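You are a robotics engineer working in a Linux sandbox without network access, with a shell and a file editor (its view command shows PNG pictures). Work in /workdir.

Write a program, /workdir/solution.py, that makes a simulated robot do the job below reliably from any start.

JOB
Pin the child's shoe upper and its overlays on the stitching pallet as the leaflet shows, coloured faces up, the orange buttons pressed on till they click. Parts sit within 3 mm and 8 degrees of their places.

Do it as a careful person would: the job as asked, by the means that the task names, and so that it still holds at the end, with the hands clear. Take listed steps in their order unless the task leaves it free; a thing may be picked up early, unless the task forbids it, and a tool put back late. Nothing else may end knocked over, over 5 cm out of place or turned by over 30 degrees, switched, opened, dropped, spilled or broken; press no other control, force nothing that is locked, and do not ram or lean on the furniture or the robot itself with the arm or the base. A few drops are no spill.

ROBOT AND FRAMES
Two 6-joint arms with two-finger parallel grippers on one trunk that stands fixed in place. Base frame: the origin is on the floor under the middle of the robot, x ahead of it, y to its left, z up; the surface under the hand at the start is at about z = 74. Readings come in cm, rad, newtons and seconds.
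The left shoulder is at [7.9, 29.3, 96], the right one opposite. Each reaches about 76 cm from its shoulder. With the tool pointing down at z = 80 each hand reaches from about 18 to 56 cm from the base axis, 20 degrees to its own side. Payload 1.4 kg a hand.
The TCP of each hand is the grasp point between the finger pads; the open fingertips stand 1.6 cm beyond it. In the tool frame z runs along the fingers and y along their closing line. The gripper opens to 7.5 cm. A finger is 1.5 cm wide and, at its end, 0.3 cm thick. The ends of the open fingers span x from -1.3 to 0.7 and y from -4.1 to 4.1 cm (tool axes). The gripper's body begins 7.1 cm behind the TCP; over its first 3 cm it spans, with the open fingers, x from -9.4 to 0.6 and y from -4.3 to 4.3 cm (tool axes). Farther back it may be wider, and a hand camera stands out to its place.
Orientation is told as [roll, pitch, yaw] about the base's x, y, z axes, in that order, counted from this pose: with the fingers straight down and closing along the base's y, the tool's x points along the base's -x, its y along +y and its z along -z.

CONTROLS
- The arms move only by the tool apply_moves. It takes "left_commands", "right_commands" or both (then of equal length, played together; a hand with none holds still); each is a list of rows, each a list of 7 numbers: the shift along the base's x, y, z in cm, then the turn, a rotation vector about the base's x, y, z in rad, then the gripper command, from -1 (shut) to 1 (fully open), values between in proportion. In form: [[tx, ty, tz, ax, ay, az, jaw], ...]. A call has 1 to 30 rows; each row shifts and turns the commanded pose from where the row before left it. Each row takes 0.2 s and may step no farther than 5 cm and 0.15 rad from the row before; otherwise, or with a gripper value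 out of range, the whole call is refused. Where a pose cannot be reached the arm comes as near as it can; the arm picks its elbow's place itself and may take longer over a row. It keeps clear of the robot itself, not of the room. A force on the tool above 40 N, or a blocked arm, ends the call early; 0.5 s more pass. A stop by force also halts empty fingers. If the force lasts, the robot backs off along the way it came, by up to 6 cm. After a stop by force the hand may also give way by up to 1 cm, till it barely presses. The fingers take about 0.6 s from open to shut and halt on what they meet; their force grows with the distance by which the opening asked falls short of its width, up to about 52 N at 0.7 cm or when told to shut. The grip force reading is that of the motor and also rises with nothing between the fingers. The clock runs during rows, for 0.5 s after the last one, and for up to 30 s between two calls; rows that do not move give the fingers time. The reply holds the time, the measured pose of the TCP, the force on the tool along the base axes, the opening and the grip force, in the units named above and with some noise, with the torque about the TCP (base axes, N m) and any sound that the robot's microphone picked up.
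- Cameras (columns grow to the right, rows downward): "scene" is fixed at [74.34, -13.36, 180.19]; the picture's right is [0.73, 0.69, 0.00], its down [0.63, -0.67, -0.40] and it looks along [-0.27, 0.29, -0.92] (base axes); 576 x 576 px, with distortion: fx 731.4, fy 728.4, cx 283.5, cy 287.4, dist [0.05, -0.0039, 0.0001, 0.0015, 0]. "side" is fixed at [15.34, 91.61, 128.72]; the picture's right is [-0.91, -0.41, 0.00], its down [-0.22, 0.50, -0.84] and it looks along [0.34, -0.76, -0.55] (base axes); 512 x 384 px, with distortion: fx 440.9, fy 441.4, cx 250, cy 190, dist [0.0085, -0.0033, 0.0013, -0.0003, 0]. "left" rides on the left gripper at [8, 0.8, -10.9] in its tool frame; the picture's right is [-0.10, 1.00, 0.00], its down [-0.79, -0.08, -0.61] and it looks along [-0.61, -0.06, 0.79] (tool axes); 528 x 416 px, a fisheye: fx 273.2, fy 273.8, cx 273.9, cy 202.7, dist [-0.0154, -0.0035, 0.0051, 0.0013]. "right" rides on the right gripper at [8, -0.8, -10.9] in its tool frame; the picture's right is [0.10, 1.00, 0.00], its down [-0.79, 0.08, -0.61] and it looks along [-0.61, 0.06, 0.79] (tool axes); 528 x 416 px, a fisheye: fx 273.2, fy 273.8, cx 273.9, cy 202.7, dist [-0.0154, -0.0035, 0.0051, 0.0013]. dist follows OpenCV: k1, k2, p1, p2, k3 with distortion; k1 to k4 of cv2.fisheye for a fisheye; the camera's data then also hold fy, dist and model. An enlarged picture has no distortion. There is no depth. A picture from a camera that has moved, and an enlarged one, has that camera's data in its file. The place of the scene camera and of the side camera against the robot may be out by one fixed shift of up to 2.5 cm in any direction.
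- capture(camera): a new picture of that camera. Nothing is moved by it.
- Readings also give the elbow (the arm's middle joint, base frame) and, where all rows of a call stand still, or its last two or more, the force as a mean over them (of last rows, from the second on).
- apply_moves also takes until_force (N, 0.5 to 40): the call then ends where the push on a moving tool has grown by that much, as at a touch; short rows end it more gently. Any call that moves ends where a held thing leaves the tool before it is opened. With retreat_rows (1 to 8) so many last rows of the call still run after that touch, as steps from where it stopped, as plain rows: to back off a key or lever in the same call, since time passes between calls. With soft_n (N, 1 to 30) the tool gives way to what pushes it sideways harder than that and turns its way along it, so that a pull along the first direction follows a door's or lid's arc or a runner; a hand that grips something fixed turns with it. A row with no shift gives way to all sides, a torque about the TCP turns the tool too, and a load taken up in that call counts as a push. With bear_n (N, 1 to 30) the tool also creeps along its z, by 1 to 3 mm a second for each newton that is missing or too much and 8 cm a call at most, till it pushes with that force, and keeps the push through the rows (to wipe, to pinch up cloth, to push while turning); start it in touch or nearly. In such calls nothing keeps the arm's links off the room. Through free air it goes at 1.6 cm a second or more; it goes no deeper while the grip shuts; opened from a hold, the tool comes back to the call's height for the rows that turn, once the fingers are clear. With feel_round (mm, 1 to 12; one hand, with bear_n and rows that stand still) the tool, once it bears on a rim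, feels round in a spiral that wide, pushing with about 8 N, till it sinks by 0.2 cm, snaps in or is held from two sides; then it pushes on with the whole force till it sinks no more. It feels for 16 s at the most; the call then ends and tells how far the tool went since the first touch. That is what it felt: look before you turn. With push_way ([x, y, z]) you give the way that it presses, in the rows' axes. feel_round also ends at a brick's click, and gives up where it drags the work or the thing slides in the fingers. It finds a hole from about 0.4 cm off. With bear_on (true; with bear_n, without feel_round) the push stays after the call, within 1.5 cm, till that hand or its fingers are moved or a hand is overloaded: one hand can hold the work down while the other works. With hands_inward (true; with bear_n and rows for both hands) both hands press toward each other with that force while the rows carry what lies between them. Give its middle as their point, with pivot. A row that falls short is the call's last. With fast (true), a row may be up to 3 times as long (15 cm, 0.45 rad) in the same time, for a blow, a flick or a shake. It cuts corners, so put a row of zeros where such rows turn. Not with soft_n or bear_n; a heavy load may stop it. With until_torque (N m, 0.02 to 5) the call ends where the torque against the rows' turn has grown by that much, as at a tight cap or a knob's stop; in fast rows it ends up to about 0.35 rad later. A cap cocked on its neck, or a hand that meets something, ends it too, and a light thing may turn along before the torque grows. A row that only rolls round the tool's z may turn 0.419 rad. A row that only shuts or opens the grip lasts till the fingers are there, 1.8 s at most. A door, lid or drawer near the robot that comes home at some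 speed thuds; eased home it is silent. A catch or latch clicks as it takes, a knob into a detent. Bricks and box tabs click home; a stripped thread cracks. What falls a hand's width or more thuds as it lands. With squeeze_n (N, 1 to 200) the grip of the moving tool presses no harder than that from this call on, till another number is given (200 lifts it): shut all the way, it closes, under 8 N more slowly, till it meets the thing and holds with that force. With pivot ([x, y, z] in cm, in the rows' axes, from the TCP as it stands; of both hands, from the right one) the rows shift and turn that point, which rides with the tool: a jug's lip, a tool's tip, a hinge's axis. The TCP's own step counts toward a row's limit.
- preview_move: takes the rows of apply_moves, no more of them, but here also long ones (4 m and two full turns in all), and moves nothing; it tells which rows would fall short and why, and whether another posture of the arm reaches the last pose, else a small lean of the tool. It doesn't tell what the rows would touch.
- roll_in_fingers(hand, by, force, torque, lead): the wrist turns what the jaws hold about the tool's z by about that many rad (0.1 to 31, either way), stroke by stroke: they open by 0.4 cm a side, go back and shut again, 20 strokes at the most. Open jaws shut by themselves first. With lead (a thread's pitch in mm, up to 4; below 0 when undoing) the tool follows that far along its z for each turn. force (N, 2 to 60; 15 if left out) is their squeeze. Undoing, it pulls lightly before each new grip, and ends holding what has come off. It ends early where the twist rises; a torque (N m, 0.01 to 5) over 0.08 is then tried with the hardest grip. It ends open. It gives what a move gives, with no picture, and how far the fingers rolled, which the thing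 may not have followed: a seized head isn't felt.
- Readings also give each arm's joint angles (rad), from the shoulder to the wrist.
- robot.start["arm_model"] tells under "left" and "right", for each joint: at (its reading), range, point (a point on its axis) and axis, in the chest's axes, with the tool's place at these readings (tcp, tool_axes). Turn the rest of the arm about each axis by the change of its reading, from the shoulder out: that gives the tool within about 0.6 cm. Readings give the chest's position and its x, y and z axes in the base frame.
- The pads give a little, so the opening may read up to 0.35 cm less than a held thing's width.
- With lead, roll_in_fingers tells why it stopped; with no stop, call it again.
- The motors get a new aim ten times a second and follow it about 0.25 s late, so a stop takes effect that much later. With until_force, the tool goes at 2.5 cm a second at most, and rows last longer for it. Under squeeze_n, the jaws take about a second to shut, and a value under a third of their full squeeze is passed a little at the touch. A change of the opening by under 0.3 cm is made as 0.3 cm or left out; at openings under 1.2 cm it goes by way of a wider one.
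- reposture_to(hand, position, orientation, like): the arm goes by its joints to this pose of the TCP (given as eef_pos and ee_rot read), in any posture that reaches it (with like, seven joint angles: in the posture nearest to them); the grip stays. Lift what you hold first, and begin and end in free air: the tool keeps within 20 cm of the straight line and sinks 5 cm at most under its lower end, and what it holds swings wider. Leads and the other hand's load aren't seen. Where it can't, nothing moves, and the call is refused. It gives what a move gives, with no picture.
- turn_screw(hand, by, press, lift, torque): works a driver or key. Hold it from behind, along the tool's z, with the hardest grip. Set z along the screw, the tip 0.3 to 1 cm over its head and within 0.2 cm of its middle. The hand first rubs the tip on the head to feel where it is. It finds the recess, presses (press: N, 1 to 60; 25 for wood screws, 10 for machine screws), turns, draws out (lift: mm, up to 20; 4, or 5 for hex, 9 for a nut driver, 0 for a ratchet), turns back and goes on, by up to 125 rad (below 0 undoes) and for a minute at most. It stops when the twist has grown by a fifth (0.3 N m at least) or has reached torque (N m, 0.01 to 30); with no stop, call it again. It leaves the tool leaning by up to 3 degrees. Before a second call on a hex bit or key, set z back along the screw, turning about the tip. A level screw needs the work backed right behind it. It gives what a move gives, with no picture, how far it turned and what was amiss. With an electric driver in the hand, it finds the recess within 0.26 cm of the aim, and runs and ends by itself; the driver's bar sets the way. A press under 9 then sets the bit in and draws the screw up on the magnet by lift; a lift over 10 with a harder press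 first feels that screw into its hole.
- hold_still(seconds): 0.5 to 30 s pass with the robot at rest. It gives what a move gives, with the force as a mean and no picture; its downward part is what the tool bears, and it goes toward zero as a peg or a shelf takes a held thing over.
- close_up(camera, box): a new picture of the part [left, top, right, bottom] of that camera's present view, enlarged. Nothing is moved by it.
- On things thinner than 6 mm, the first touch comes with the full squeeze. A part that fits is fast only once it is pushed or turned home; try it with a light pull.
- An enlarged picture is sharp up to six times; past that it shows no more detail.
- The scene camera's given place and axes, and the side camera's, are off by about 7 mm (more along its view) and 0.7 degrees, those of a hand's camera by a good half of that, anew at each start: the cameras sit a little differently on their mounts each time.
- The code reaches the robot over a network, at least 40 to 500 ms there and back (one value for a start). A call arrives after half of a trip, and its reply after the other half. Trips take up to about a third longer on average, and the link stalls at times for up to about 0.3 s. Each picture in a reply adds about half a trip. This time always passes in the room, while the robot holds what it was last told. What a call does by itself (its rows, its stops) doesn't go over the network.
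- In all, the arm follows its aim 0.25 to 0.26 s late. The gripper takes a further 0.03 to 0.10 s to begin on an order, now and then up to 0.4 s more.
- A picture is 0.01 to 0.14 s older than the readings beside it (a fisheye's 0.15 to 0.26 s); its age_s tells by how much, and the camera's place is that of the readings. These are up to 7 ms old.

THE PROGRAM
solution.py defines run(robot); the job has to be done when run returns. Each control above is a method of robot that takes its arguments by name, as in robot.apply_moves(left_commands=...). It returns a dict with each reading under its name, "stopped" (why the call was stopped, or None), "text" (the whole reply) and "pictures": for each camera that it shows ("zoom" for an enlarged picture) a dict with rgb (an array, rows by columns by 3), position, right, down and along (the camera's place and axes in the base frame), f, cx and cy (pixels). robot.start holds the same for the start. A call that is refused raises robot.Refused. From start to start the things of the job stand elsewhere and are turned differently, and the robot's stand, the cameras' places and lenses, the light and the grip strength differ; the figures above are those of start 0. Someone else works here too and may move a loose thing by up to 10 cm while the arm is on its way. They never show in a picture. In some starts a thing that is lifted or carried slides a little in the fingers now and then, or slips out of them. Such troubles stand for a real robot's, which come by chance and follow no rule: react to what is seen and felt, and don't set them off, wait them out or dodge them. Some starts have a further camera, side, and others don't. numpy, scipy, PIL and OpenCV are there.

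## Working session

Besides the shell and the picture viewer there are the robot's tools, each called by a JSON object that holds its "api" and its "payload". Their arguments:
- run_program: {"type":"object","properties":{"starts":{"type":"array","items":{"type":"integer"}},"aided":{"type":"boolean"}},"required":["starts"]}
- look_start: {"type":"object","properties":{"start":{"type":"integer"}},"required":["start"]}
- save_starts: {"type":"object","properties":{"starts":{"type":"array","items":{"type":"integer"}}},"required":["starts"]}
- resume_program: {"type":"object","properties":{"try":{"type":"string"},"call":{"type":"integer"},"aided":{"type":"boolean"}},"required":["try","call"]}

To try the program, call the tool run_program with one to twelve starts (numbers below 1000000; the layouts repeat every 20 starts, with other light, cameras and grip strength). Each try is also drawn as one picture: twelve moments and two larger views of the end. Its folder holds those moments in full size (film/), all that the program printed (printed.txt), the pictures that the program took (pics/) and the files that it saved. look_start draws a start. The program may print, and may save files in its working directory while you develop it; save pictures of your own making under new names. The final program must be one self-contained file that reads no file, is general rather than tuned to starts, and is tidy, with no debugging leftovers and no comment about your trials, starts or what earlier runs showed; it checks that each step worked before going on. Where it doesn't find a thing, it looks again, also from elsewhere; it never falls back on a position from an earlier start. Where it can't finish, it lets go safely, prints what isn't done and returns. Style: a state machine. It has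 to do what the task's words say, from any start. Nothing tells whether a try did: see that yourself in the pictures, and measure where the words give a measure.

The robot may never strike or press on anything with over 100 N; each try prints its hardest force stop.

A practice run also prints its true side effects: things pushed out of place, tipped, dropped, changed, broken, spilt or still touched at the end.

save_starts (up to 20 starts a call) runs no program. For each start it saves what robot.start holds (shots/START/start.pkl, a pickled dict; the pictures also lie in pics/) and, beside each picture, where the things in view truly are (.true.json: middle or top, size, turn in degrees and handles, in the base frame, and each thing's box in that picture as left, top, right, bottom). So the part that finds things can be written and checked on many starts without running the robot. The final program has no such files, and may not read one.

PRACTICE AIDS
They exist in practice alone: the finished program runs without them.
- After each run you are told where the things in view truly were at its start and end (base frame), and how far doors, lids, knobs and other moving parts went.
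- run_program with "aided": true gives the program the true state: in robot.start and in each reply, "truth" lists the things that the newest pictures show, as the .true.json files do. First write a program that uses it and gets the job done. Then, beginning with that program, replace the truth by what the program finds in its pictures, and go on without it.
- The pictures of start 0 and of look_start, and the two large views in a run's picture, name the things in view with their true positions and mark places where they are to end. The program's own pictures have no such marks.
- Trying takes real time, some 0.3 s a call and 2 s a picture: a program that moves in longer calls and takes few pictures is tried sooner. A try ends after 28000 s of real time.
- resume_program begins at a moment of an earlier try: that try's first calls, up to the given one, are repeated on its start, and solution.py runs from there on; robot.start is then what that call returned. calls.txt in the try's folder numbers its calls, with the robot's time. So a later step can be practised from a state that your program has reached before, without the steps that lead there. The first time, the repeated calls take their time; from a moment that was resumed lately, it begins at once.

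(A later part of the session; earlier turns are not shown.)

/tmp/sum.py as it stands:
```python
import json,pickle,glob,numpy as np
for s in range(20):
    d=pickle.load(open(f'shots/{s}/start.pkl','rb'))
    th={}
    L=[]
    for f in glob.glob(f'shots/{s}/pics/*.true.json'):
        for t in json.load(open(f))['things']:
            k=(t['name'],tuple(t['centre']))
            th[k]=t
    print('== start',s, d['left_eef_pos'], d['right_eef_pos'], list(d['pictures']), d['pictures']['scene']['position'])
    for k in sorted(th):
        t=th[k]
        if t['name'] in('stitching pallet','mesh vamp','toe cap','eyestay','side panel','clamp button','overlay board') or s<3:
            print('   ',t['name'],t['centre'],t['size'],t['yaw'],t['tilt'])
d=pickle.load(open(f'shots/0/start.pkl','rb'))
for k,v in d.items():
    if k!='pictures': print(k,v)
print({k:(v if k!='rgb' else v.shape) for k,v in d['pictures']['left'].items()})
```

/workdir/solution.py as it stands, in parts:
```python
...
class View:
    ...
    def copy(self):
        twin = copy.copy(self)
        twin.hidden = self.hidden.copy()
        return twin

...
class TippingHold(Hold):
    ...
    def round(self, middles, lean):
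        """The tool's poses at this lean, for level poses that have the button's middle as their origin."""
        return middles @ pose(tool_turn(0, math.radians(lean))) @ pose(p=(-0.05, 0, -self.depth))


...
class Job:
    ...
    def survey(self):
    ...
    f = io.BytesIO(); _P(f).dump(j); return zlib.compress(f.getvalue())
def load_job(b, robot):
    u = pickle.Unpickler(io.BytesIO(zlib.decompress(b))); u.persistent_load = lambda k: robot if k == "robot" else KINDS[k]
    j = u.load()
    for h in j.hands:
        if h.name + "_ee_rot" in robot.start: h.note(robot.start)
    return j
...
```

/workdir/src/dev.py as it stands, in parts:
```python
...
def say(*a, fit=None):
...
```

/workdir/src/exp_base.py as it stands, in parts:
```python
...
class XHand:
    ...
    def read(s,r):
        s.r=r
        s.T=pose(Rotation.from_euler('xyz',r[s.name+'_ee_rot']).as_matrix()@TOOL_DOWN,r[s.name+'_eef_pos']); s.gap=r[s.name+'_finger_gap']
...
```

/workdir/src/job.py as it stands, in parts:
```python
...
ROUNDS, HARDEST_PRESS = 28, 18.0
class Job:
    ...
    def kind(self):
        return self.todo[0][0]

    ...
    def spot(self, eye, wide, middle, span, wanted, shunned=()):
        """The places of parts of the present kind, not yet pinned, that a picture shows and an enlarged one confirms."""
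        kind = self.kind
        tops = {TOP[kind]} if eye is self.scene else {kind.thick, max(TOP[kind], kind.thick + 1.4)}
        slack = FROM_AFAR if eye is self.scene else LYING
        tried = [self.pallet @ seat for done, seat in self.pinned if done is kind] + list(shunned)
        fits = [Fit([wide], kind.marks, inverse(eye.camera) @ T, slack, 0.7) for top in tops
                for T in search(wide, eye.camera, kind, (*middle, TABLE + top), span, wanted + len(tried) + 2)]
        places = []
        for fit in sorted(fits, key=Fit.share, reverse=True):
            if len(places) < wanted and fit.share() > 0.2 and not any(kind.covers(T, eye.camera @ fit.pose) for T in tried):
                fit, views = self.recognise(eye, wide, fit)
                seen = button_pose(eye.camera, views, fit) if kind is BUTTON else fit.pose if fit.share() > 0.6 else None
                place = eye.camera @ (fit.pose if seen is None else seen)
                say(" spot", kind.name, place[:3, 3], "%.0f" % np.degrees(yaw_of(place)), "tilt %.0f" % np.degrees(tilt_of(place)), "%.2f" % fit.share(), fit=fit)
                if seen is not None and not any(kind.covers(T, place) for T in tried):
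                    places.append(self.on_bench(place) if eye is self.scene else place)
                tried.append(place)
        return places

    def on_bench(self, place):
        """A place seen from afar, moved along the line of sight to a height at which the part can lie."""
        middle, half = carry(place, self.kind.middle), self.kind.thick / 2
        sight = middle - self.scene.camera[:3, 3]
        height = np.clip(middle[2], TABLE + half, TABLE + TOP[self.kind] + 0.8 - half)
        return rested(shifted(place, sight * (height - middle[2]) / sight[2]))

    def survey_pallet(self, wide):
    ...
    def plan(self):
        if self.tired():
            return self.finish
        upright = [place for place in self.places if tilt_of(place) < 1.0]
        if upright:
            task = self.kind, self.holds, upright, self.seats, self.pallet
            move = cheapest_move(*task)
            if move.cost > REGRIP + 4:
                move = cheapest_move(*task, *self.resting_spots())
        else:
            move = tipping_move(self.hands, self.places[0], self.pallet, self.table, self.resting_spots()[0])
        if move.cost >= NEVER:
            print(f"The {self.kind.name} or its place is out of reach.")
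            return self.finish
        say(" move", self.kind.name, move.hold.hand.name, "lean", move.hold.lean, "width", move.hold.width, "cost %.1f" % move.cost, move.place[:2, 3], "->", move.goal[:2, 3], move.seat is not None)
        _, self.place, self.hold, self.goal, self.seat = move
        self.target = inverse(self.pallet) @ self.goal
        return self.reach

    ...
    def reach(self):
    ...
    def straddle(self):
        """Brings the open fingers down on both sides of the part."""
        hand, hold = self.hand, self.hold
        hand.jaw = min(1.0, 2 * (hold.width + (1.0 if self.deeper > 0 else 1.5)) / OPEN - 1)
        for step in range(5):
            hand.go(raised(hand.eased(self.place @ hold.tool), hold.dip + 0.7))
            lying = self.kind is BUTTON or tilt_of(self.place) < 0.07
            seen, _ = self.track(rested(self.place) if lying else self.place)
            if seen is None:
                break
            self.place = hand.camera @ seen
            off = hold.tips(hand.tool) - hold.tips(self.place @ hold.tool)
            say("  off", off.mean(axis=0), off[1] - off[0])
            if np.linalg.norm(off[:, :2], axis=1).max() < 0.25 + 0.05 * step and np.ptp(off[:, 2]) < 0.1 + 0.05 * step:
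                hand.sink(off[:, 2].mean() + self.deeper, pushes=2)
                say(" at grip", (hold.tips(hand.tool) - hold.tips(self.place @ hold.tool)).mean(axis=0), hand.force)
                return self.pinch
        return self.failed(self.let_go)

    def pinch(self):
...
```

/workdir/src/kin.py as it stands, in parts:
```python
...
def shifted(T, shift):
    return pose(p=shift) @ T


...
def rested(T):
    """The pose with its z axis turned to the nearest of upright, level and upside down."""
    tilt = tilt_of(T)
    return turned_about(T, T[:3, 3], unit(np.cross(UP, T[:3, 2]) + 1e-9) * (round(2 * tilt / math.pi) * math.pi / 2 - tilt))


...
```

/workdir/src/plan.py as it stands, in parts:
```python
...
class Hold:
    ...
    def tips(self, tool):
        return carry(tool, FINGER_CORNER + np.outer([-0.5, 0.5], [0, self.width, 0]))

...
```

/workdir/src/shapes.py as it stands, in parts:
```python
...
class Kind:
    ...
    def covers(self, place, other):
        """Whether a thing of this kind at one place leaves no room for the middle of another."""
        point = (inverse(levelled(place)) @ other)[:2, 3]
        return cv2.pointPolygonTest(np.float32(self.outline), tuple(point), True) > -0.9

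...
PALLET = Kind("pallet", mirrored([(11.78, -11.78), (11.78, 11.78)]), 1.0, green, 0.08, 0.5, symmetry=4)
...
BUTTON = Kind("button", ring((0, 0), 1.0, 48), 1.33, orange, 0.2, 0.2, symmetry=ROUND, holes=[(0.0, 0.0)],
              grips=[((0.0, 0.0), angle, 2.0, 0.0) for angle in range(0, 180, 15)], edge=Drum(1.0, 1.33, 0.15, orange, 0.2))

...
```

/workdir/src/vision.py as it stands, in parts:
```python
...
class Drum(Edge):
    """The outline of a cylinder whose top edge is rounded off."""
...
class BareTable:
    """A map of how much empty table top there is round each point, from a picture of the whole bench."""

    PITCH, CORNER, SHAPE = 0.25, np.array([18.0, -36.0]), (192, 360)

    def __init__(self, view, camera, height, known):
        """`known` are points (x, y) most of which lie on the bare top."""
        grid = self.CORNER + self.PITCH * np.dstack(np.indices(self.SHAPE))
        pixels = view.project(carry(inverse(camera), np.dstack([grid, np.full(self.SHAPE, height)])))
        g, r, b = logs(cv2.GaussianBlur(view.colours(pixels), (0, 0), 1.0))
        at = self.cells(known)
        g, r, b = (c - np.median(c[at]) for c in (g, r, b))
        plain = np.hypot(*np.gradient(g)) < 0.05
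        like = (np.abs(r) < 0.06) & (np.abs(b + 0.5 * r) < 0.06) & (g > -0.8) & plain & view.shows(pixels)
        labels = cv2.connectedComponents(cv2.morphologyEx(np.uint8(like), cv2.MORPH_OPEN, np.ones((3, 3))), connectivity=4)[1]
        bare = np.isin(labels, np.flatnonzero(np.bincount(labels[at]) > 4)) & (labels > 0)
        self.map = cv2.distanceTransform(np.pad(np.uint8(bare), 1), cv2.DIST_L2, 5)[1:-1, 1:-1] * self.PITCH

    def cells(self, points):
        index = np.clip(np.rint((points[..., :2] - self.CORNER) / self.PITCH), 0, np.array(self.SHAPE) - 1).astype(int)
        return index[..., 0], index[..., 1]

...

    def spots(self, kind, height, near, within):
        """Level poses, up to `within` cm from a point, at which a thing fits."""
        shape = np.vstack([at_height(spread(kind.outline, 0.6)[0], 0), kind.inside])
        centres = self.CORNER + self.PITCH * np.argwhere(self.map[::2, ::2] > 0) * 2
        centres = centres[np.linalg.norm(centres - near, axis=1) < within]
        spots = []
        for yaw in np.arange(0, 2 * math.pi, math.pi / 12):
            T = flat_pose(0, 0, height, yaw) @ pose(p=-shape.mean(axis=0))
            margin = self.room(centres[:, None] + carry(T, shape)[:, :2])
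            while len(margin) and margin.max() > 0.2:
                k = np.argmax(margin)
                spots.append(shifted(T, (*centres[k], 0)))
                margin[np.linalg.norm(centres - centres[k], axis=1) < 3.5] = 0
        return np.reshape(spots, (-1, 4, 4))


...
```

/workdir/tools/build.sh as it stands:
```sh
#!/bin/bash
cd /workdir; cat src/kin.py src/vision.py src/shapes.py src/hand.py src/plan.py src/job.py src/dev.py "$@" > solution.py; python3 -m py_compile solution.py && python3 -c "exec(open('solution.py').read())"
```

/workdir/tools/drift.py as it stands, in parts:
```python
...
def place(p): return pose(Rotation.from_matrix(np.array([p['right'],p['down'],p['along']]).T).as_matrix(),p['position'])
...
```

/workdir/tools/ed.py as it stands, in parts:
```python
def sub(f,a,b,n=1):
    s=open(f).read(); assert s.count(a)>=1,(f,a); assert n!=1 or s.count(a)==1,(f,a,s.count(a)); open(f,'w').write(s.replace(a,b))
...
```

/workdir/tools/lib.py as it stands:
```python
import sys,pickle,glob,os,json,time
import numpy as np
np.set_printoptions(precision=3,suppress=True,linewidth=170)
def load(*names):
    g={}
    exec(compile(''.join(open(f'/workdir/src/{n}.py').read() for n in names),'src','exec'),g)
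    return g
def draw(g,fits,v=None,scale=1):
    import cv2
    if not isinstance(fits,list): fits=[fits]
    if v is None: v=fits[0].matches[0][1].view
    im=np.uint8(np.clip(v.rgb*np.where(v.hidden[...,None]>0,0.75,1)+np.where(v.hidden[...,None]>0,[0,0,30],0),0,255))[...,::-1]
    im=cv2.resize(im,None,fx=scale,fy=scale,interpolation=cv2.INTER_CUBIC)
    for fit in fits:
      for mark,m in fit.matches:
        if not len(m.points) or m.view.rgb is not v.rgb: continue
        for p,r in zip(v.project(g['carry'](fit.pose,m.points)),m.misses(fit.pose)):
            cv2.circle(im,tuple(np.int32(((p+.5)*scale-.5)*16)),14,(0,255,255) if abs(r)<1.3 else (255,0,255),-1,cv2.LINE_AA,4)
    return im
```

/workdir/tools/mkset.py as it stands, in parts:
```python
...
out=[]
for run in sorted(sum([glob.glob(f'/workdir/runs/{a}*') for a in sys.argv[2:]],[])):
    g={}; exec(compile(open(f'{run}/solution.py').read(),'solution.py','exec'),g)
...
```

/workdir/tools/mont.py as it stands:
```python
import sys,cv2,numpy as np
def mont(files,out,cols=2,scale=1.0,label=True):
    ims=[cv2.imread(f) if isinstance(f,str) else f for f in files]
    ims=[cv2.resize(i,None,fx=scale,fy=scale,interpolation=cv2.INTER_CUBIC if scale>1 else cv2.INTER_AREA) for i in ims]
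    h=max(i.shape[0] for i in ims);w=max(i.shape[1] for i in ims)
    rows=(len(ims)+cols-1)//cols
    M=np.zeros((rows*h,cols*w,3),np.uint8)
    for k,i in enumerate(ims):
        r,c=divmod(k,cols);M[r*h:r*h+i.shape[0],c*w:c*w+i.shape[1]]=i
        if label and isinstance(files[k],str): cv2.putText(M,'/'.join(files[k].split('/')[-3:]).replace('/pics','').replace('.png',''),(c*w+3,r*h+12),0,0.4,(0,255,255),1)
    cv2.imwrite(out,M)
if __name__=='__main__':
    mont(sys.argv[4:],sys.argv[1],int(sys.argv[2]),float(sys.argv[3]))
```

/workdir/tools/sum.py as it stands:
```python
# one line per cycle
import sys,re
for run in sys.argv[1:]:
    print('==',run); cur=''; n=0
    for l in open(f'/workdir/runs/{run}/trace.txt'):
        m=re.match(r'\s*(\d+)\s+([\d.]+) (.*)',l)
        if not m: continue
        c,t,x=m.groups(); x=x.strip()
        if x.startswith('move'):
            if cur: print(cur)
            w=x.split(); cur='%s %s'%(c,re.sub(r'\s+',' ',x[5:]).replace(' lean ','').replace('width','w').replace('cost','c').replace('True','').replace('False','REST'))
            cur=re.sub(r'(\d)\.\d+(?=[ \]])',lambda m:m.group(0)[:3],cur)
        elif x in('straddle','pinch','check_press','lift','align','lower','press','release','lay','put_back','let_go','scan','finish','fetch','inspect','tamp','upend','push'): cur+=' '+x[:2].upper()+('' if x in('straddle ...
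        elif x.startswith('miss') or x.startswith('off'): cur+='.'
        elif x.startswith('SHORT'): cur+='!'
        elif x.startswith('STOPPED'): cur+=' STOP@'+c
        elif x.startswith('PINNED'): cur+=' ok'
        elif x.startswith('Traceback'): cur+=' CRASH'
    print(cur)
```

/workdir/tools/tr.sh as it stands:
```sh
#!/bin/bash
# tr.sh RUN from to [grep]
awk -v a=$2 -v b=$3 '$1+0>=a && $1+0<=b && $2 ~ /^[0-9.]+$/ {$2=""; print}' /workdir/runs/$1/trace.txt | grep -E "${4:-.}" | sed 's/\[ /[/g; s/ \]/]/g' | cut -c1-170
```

```bash
cd /workdir && cat tools/replay.py tools/ed.py && python3 - <<'E'
import sys; sys.path.append('tools')
from ed import *
sub(V,'''np.array([18.0, -36.0]), (192, 360)''','''np.array([18.0, -36.0]), (248, 360)''')
sub(V,'''        self.map = cv2.distanceTransform(np.pad(np.uint8(bare), 1), cv2.DIST_L2, 5)[1:-1, 1:-1] * self.PITCH
''','''        self.map = cv2.distanceTransform(np.pad(np.uint8(bare), 1), cv2.DIST_L2, 5)[1:-1, 1:-1] * self.PITCH
        self.away = cv2.distanceTransform(np.uint8(~bare), cv2.DIST_L2, 5) * self.PITCH
''')
sub(V,'''    def spots(self, kind, height, near, within):''','''    def distance(self, point):
        """How far a point is from the nearest bare table."""
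        return self.away[self.cells(point)]

    def spots(self, kind, height, near, within):''')
sub(J,'''                if seen is not None and not any(kind.covers(T, place) for T in tried):
                    places.append(self.on_bench(place) if eye is self.scene else place)
                tried.append(place)
        return places
''','''                if seen is not None and not any(kind.covers(T, place) for T in tried):
                    places += self.on_bench(place) if eye is self.scene else [place]
                tried.append(place)
        return places
''')
sub(J,'''        """A place seen from afar, moved along the line of sight to a height at which the part can lie."""
''','''        """A place seen from afar, moved along the line of sight to a height at which the part can lie.

        The list is empty for a button far from both the bare table and the pallet, such as one printed on the leaflet.
        """
''')
sub(J,'''        return rested(shifted(place, sight * (height - middle[2]) / sight[2]))
''','''        place = rested(shifted(place, sight * (height - middle[2]) / sight[2]))
        say("  away %.1f" % self.table.distance(place[:3, 3]), PALLET.covers(self.pallet, place))
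        printed = self.kind is BUTTON and self.table.distance(place[:3, 3]) > 5.5 and not PALLET.covers(self.pallet, place)
        return [] if printed else [place]
''')
sub(J,'''            print(f"The {self.kind.name} or its place is out of reach.")
            return self.finish
''','''            print(f"The {self.kind.name} or its place is out of reach.")
            self.missed += upright or self.places[:1]
            self.rounds += ROUNDS // 7
            return self.survey
''')
E
tools/build.sh
```

```text
# replay.py RUN call [call..] : re-run the recorded try from the state before the first call, drawing the fits made at these calls
from lib import *
import cv2,base64
from mont import mont
run=sys.argv[1]; want=list(map(int,sys.argv[2:]))
g={}; exec(compile(open(os.environ.get('SRC',f'runs/{run}/solution.py')).read(),'solution.py','exec'),g)
st,log=pickle.load(open(f'runs/{run}/rec.pkl','rb')); states=pickle.load(open(f'runs/{run}/states.pkl','rb')); base=states[0][0]
un=lambda r: dict(r,pictures={k:dict(p,rgb=cv2.imdecode(p['rgb'],1)[...,::-1].copy()) for k,p in r['pictures'].items()})
n0,name,blob=[s for s in states if s[0]<want[0]][-1]
class Stop(Exception): pass
class R:
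    Refused=Stop
    def __init__(s): s.i=n0-base; s.start=un(log[s.i-1][2] if s.i else st)
    def __getattr__(s,name):
        def call(**k):
            if s.i+base>=want[-1]: raise g['Done']()
            n,_,r=log[s.i]; s.i+=1
            if n!=name: print('diverged at',s.i+base,n,name); raise g['Done']()
            return un(r)
        return call
ims=[]
def hook(l,f):
    if int(l.split()[0]) in want:
        print(l[:200])
        if f is not None and os.environ.get('W','') in l:
            for v in {id(m.view.rgb):m.view for _,m in f.matches}.values(): ims.append(draw(g,f,v))
g['DEV'].update(hook=hook,resume=(n0,name,base64.b64encode(blob)))
os.makedirs('/tmp/fk',exist_ok=True); os.chdir('/tmp/fk'); g['run'](R())
if ims: mont(ims,'/tmp/m.png',min(len(ims),int(os.environ.get('C',4))),float(os.environ.get('S',0.9)))
def sub(f,a,b,n=1):
    s=open(f).read(); assert s.count(a)>=1,(f,a); assert n!=1 or s.count(a)==1,(f,a,s.count(a)); open(f,'w').write(s.replace(a,b))
K,V,S,H,P,J,D=['/workdir/src/%s.py'%n for n in 'kin vision shapes hand plan job dev'.split()]
```

```bash
cd /workdir && cat > tools/away.py <<'E'
from lib import *
import cv2
src=open('/workdir/solution.py').read()
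for run in sorted(sum([glob.glob(f'/workdir/runs/{a}*') for a in sys.argv[1:]],[])):
    g={}; exec(compile(src,'solution.py','exec'),g)
    st,log=pickle.load(open(f'{run}/rec.pkl','rb')); states=pickle.load(open(f'{run}/states.pkl','rb'))
    un=lambda r: dict(r,pictures={k:dict(p,rgb=cv2.imdecode(p['rgb'],1)[...,::-1].copy()) for k,p in r['pictures'].items()})
    class R:
        Refused=KeyError
        def __init__(s,i): s.i=i; s.start=un(log[i-1][2]) if i else un(st)
        def __getattr__(s,name):
            def call(**k):
                n,_,r=log[s.i]; s.i+=1
                assert n==name
                return un(r)
            return call
    res=[]
    for n0,name,blob in states:
        if name!='survey': continue
        try: job=g['load_job'](blob,R(n0))
        except Exception as e: print('load',repr(e)[:80]); break
        if not job.todo or job.kind is not g['BUTTON']: continue
        g['DEV']['lines'].clear()
        try: job.survey()
        except Exception as e: pass
        L=g['DEV']['lines']
        for a,b in zip(L,L[1:]):
            if 'away' in b: res.append((a.split('button')[1].split(']')[0].strip(' ['),b.split('away')[1]))
        if len(res)>14: break
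    d={}
    for a,b in res: d.setdefault(tuple(round(float(x)/3)*3 for x in a.split()[:2]),[]).append(b.strip().replace(' False','').replace(' True','P'))
    print(run[14:],' | '.join('%s %s'%(k,','.join(v)) for k,v in d.items()),flush=True)
E
(PYTHONPATH=$PYTHONPATH:tools python3 tools/away.py 015_start14 > /tmp/a1.txt 2>&1 & PYTHONPATH=$PYTHONPATH:tools python3 tools/away.py 015_start15 > /tmp/a2.txt 2>&1; wait); cat /tmp/a1.txt /tmp/a2.txt
```

```text
015_start140 (36, 48) 1.4,1.4,1.4 | (33, 0) 1.4 | (33, 6) 1.6,1.6
015_start141 (36, -3) 1.4,1.3,1.3 | (39, 3) 1.3 | (36, 30) 1.6 | (36, 3) 1.2
015_start142 (36, 36) 1.4 | (39, 3) 1.3 | (36, 3) 1.4 | (75, 33) 8.2,8.2 | (57, 18) 6.1P
015_start143 (36, 6) 1.8 | (57, 30) 1.4,1.6,1.6 | (42, 42) 1.0,1.0 | (66, 30) 1.4
015_start145 (30, -3) 1.3 | (30, 48) 1.4,1.4 | (66, 36) 8.0,8.0 | (24, 42) 1.4,1.4
015_start147 (30, -12) 1.6,1.6 | (33, -18) 1.4,1.4,1.4 | (33, 6) 1.6
015_start151 (36, 12) 1.4,1.4,1.4 | (39, 39) 1.4 | (39, 24) 1.5,1.3
015_start152 (30, 21) 1.6 | (36, 18) 1.6,1.5,1.6 | (30, 15) 1.6,1.6,1.6,1.6 | (36, 27) 1.6
015_start154 (33, 12) 1.2,1.2 | (27, 6) 1.4 | (72, 15) 10.3,10.4 | (69, 15) 10.8
015_start155 (30, -9) 1.4,1.4,1.4,1.4 | (33, -3) 1.5,1.5 | (36, 27) 1.5 | (33, 6) 1.5
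015_start156 (39, 21) 1.6,1.6,1.6 | (39, 15) 1.5 | (36, 6) 1.4,1.4
015_start157 (36, 12) 1.6,1.6 | (36, 24) 1.5 | (69, 0) 1.5,1.4,1.4 | (36, -3) 1.4
```

```bash
cd /workdir && python3 tools/sum.py 015_start142 015_start145 | cut -c1-160; grep -n "spot button\|PINNED\|move button\|scene pallet" runs/015_start142/trace.txt | tail -32 | cut -c1-140
```

```text
== 015_start142
25 vamp left10 w 6.8 c 1.6 [54.4 47.2] -> [49.4 19.0]  ST. PI LI AL..... LO.. RE ok
158 toe cap right36 w 3.1 c 11.5 [62.9 -5.8] -> [42.2 18.4]  ST. PI LI AL... LO.. RE ok
215 eyestay left20 w 1.8 c 2.9 [46.0 -6.0] -> [52.5 22.0]  ST. PI LI AL... LO.. RE ok
272 eyestay left28 w 1.8 c 5.8 [51.1 -5.9] -> [52.9 16.5 ]  ST. PI LI AL.... LO.. RE ok
342 side panel left36 w 4.2 c 6.7 [56.9 -1.5] -> [53.8 25.7]  ST. PI LI AL... LO.. RE ok
394 side panel right20 w 4.2 c 10.0 [ 57.0 -10.4] -> [36.0 -4.7] REST ST.. PI LI LAY LET
438 side panel left20 w 4.2 c 2.1 [35.5 -4.1] -> [54.7 12.8]  ST. PI LI AL... LO.. RE ok
487 button left10 w 2.0 c 1.6 [36.5 37.4] -> [42.2 18.4]  ST.. PI LI AL... LO.. PRE RE ok
552 button left10 w 2.0 c 1.7 [37.5 1.7] -> [53.4 27.0]  ST. PI LI AL... LO.. PRE RE ok
618 button left40 w 2.0 c 8.4 [74.9 32.2] -> [34.5 13.2] REST
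631 button left20 w 2.0 c 2.3 [47.6 34.4] -> [54.9 11.5]  ST. PI LI AL... LO.. AL... LO.. PRE RE ok FIN
== 015_start145
25 vamp left10 w 6.8 c 1.5 [44.1 50.1] -> [42.1 24.9]  ST. PI LI AL... LO.. RE ok
71 toe cap right36 w 3.2 c 10.9 [56.4 -0.4] -> [34.3 24.9]  ST. PI LET
98 toe cap right36 w 3.2 c 11.2 [56.7 -0.4] -> [34.9 24.7]  ST. PI LI AL.... LO.. RE ok
175 eyestay left10 w 1.8 c 1.9 [39.9 -2.0] -> [45.3 27.9]  ST.. PI LET
204 eyestay left20 w 1.8 c 2.0 [39.9 -2.4] -> [44.9 22.4]  ST.. PI LI AL... LO.. RE ok
257 eyestay left20 w 1.8 c 2.7 [44.7 -1.8] -> [44.7 28.1]  ST.. PI LI AL... LO.. RE ok
312 side panel left20 w 4.2 c 2.8 [50.0 3.3] -> [46.7 31.7]  ST.. PI LI AL... LO.. RE ok
368 side panel left36 w 4.2 c 8.1 [50.8 -5.7] -> [46.5 18.7]  ST. PI LI AL... LO.. RE ok
417 button left10 w 2.0 c 1.7 [31.2 -4.3] -> [34.9 24.7]  ST.. PI LI AL... LO.. PRE RE ok
481 button left10 w 2.0 c 1.8 [29.1 47.8] -> [45.9 32.9]  ST.. PI LI AL... LO.. PRE RE ok
545 button left10 w 2.0 c 2.3 [24.5 42.5] -> [46.4 17.6]  ST.. PI LI AL... LO.. PRE RE ok FIN
71:157 264.7  scene pallet [49.41 19.02 75.3 ] 0.74
111:207 345.8 PINNED toe cap
114:213 360.6  scene pallet [49.41 19.02 75.29] 0.74
156:266 442.7 PINNED eyestay
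159:271 453.9  scene pallet [49.41 19.02 75.3 ] 0.74
206:335 552.5 PINNED eyestay
209:340 564.1  scene pallet [49.59 18.85 76.74] 0.78
250:389 638.7 PINNED side panel
253:393 650.4  scene pallet [49.41 19.02 75.29] 0.74
277:437 728.6  scene pallet [49.41 19.02 75.29] 0.74
316:480 794.7 PINNED side panel
319:484 805.6  scene pallet [49.41 19.02 75.29] 0.74
321:485 805.6  spot button [36.55 37.45 75.37] 15 tilt 0 0.90
323:486 805.6  spot button [37.53  1.69 74.87] 15 tilt 0 0.85
326:487 805.6  spot button [75.09 32.36 73.9 ] -96 tilt 82 0.67
328:487 805.6  move button left lean 10 width 2.0 cost 1.6 [36.55 37.45] -> [42.25 18.43] True
331:491 827.2  spot button [36.09 38.76 74.86] 15 tilt 2 0.96
370:546 908.6 PINNED button
373:550 915.5  scene pallet [49.42 19.02 75.29] 0.74
375:551 915.5  spot button [37.5   1.67 74.72] 15 tilt 1 0.87
378:552 915.5  spot button [75.12 32.39 73.71] -96 tilt 81 0.67
380:552 915.5  move button left lean 10 width 2.0 cost 1.7 [37.59  1.76] -> [53.46 27.03] True
383:557 935.6  spot button [37.49  0.88 75.45] 15 tilt 1 0.98
421:612 1016.7 PINNED button
424:617 1025.1  scene pallet [49.42 19.02 75.29] 0.74
427:618 1025.1  spot button [75.14 32.4  73.67] -96 tilt 81 0.67
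429:618 1025.1  move button left lean 40 width 2.0 cost 8.4 [74.91 32.26] -> [34.56 13.24] False
432:626 1048.1  scene pallet [49.61 18.84 76.79] 0.76
435:627 1048.1  spot button [47.56 34.59 74.39] 17 tilt 5 0.95
440:631 1057.9  move button left lean 20 width 2.0 cost 2.3 [47.6  34.45] -> [54.9  11.59] True
443:635 1068.0  spot button [47.6  35.53 75.33] 15 tilt 2 0.92
503:768 1254.7 PINNED button
```

```bash
cd /workdir && python3 tools/sum.py 015_start157 | cut -c1-160 | tail -8; grep -n "move button" runs/015_start157/trace.txt | cut -c1-140; bash tools/tr.sh 015_start157 615 690 | cut -c1-150 | head -50; cat runs/015_start157/printed.txt | tail -5
```

```text
379 side panel right20 w 4.2 c 18.7 [ 52.7 -11.1] -> [35.7 -4.5 ] REST ST.. PI LI LAY LET
420 side panel left36 w 4.2 c 10.4 [36.0 -4.4] -> [57.3 1.1 ]  ST. PI LI AL... LO.. RE ok
472 button left10 w 2.0 c 2.1 [35.3 23.3 ] -> [45.3 7.7]  ST.. PI LI AL... LO.. PRE RE ok
545 button left28 w 2.0 c 4.3 [35.9 11.5] -> [57.2 15.3]  ST.. PI LI AL.... LO.. PRE RE ok
615 button right52 w 2.0 c 52.6 [67.7 -1.4] -> [35.5 9. ] REST ST... PI LI LAY! STOP@646 LET SCA
671 button left40 w 2.0 c 4.8 [60.2 4.8] -> [37.3 25.2] REST
677 button left45 w 2.0 c 34.7 [60.8 4.5] -> [35.5 -5. ] REST ST. PI LI LAY LET
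717 button right36 w 2.0 c 8.0 [34.7 -3.9] -> [57.1 0.0]  ST.. PI LI AL.... LO.. PRE RE ok FIN
356:472 655.6  move button left lean 10 width 2.0 cost 2.1 [35.32 23.3 ] -> [45.34  7.76] True
408:545 749.7  move button left lean 28 width 2.0 cost 4.3 [35.92 11.54] -> [57.24 15.33] True
461:615 864.0  move button right lean 52 width 2.0 cost 52.6 [67.77 -1.41] -> [35.5  9. ] False
500:671 952.3  move button left lean 40 width 2.0 cost 4.8 [60.24  4.87] -> [37.33 25.21] False
505:677 960.9  move button left lean 45 width 2.0 cost 34.7 [60.84  4.56] -> [35.5 -5. ] False
530:717 1019.2  move button right lean 36 width 2.0 cost 8.0 [34.76 -3.99] -> [57.18  0.04] True
615  button 0.88 blue -0.66 axis [-0. -0.02 1.]
615  spot button [67.93 -1.29 74.9] 15 tilt 1 0.88
615  plan
615  move button right lean 52 width 2.0 cost 52.6 [67.77 -1.41] -> [35.5 9.] False
615  reach
620  button 0.96 blue -0.67 axis [0.05 -0.01 1.]
620  spot button [67.85 -0.33 74.41] 15 tilt 3 0.96
620  straddle
625  rivals [0.36 0.56 0.54 0.51 0.55 0.54 0.51]
625  part [68.22 -0.24 74.44] tilt [1.8 -0.9] moved [0.36 0.09 0.03] [(96, 168)]
625  off [-0.45 -0.13 1.28] [0. 0. 0.02]
629  rivals [0.71 0.71 0.71 0.71 0.71 0.71 0.71]
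629  part [68.08 -0.26 74.46] tilt [2.6 -0.4] moved [-0.13 -0.02 0.02] [(122, 168)]
629  off [0.33 0.01 2.37] [-0. -0. -0.02]
633  rivals [0.63 0.62 0.5 0.49 0.51 0.51 0.52]
633  part [68.25 -0.19 74.45] tilt [1.9 -0.8] moved [0.16 0.07 -0.01] [(108, 168)]
633  off [-0.2 -0.09 1.55] [-0. -0. -0.01]
639  at grip [0.06 0.1 0.83] [-1.2, -1.2, 3.5]
639  pinch
640  gap 1.78 width 2.0
640  overhang -1.05
640  lift
645  part [67.83 -0.32 77.16] tilt [3.1 -0.3] moved [-0.07 0.04 -0.07] [(128, 142)]
645  lay
646  SHORT []
646  STOPPED stopped in row 8 (right hand): the held thing left the tool; the commanded pose is now the measured one
646  let_go
650  survey
655  scene pallet [52.53 7.73 73.36] 0.94
656  rivals [0.63 0.62 0.66 0.66 0.69 0.65 0.66]
656  button 0.64 blue -0.71 axis [-0.85 -0.51 0.12]
656  spot button [60.9 4.48 75.68] 15 tilt 1 0.63
657  rivals [0.23 0.16 0.43 0.34 0.44 0.6 0.67]
657  button 0.55 blue -0.60 axis [-0. 0.69 0.73]
657  spot button [40.9 55.7 76.25] 0 tilt 44 0.67
658  rivals [0.2 0.24 0.64 0.44 0.45 0.4 0.44]
658  button 0.52 blue -0.63 axis [-0.01 0.69 0.73]
658  spot button [51.08 55.74 76.05] 20 tilt 44 0.64
658  scan
671  button 0.87 blue -0.80 axis [0.93 -0.34 0.14]
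671  spot button [60.24 4.87 76.62] -110 tilt 98 0.92
671  plan
671  move button left lean 40 width 2.0 cost 4.8 [60.24 4.87] -> [37.33 25.21] False
671  reach
677  button 0.80 blue -0.78 axis [0.16 -0.04 0.99]
677  spot button [60.84 4.56 76.87] -0 tilt 10 0.92
677  plan
677  move button left lean 45 width 2.0 cost 34.7 [60.84 4.56] -> [35.5 -5.] False
677  reach
682  button 0.80 blue -0.78 axis [0.16 -0.05 0.99]
lay was stopped: stopped in row 8 (right hand): the held thing left the tool; the commanded pose is now the measured one
```

```bash
cd /workdir && python3 - <<'E'
import sys; sys.path.append('tools')
from ed import *
sub(S,'Drum(1.0, 1.33','Drum(0.996, 1.33')
sub(J,'''                say(" at grip", (hold.tips(hand.tool) - hold.tips(self.place @ hold.tool)).mean(axis=0), hand.force)
                return self.pinch
''','''                say(" at grip", (hold.tips(hand.tool) - hold.tips(self.place @ hold.tool)).mean(axis=0), hand.force)
                if (hold.tips(hand.tool) - hold.tips(self.place @ hold.tool))[:, 2].mean() < 0.6:
                    return self.pinch
''')
# tidier form of the printed-button test
sub(J,'''                if seen is not None and not any(kind.covers(T, place) for T in tried):
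                    places += self.on_bench(place) if eye is self.scene else [place]
                tried.append(place)
        return places
''','''                settled = self.on_bench(place) if eye is self.scene else place
                if seen is not None and not any(kind.covers(T, place) for T in tried) and not (eye is self.scene and self.printed(settled)):
                    places.append(settled)
                tried.append(place)
        return places

    def printed(self, place):
        """Whether what looks like a button is far from both the bare table and the pallet, as the leaflet's are."""
        say("  away %.1f" % self.table.distance(place[:3, 3]), PALLET.covers(self.pallet, place))
        return self.kind is BUTTON and self.table.distance(place[:3, 3]) > 5.0 and not PALLET.covers(self.pallet, place)
''')
sub(J,'''        """A place seen from afar, moved along the line of sight to a height at which the part can lie.

        The list is empty for a button far from both the bare table and the pallet, such as one printed on the leaflet.
        """
''','''        """A place seen from afar, moved along the line of sight to a height at which the part can lie."""
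''')
sub(J,'''        place = rested(shifted(place, sight * (height - middle[2]) / sight[2]))
        say("  away %.1f" % self.table.distance(place[:3, 3]), PALLET.covers(self.pallet, place))
        printed = self.kind is BUTTON and self.table.distance(place[:3, 3]) > 5.5 and not PALLET.covers(self.pallet, place)
        return [] if printed else [place]
''','''        return rested(shifted(place, sight * (height - middle[2]) / sight[2]))
''')
E
tools/build.sh && PYTHONPATH=$PYTHONPATH:tools python3 tools/away.py 015_start154
```

```text
015_start154 (33, 12) 1.2,1.2 | (27, 6) 1.4 | (69, 15) 10.8
```

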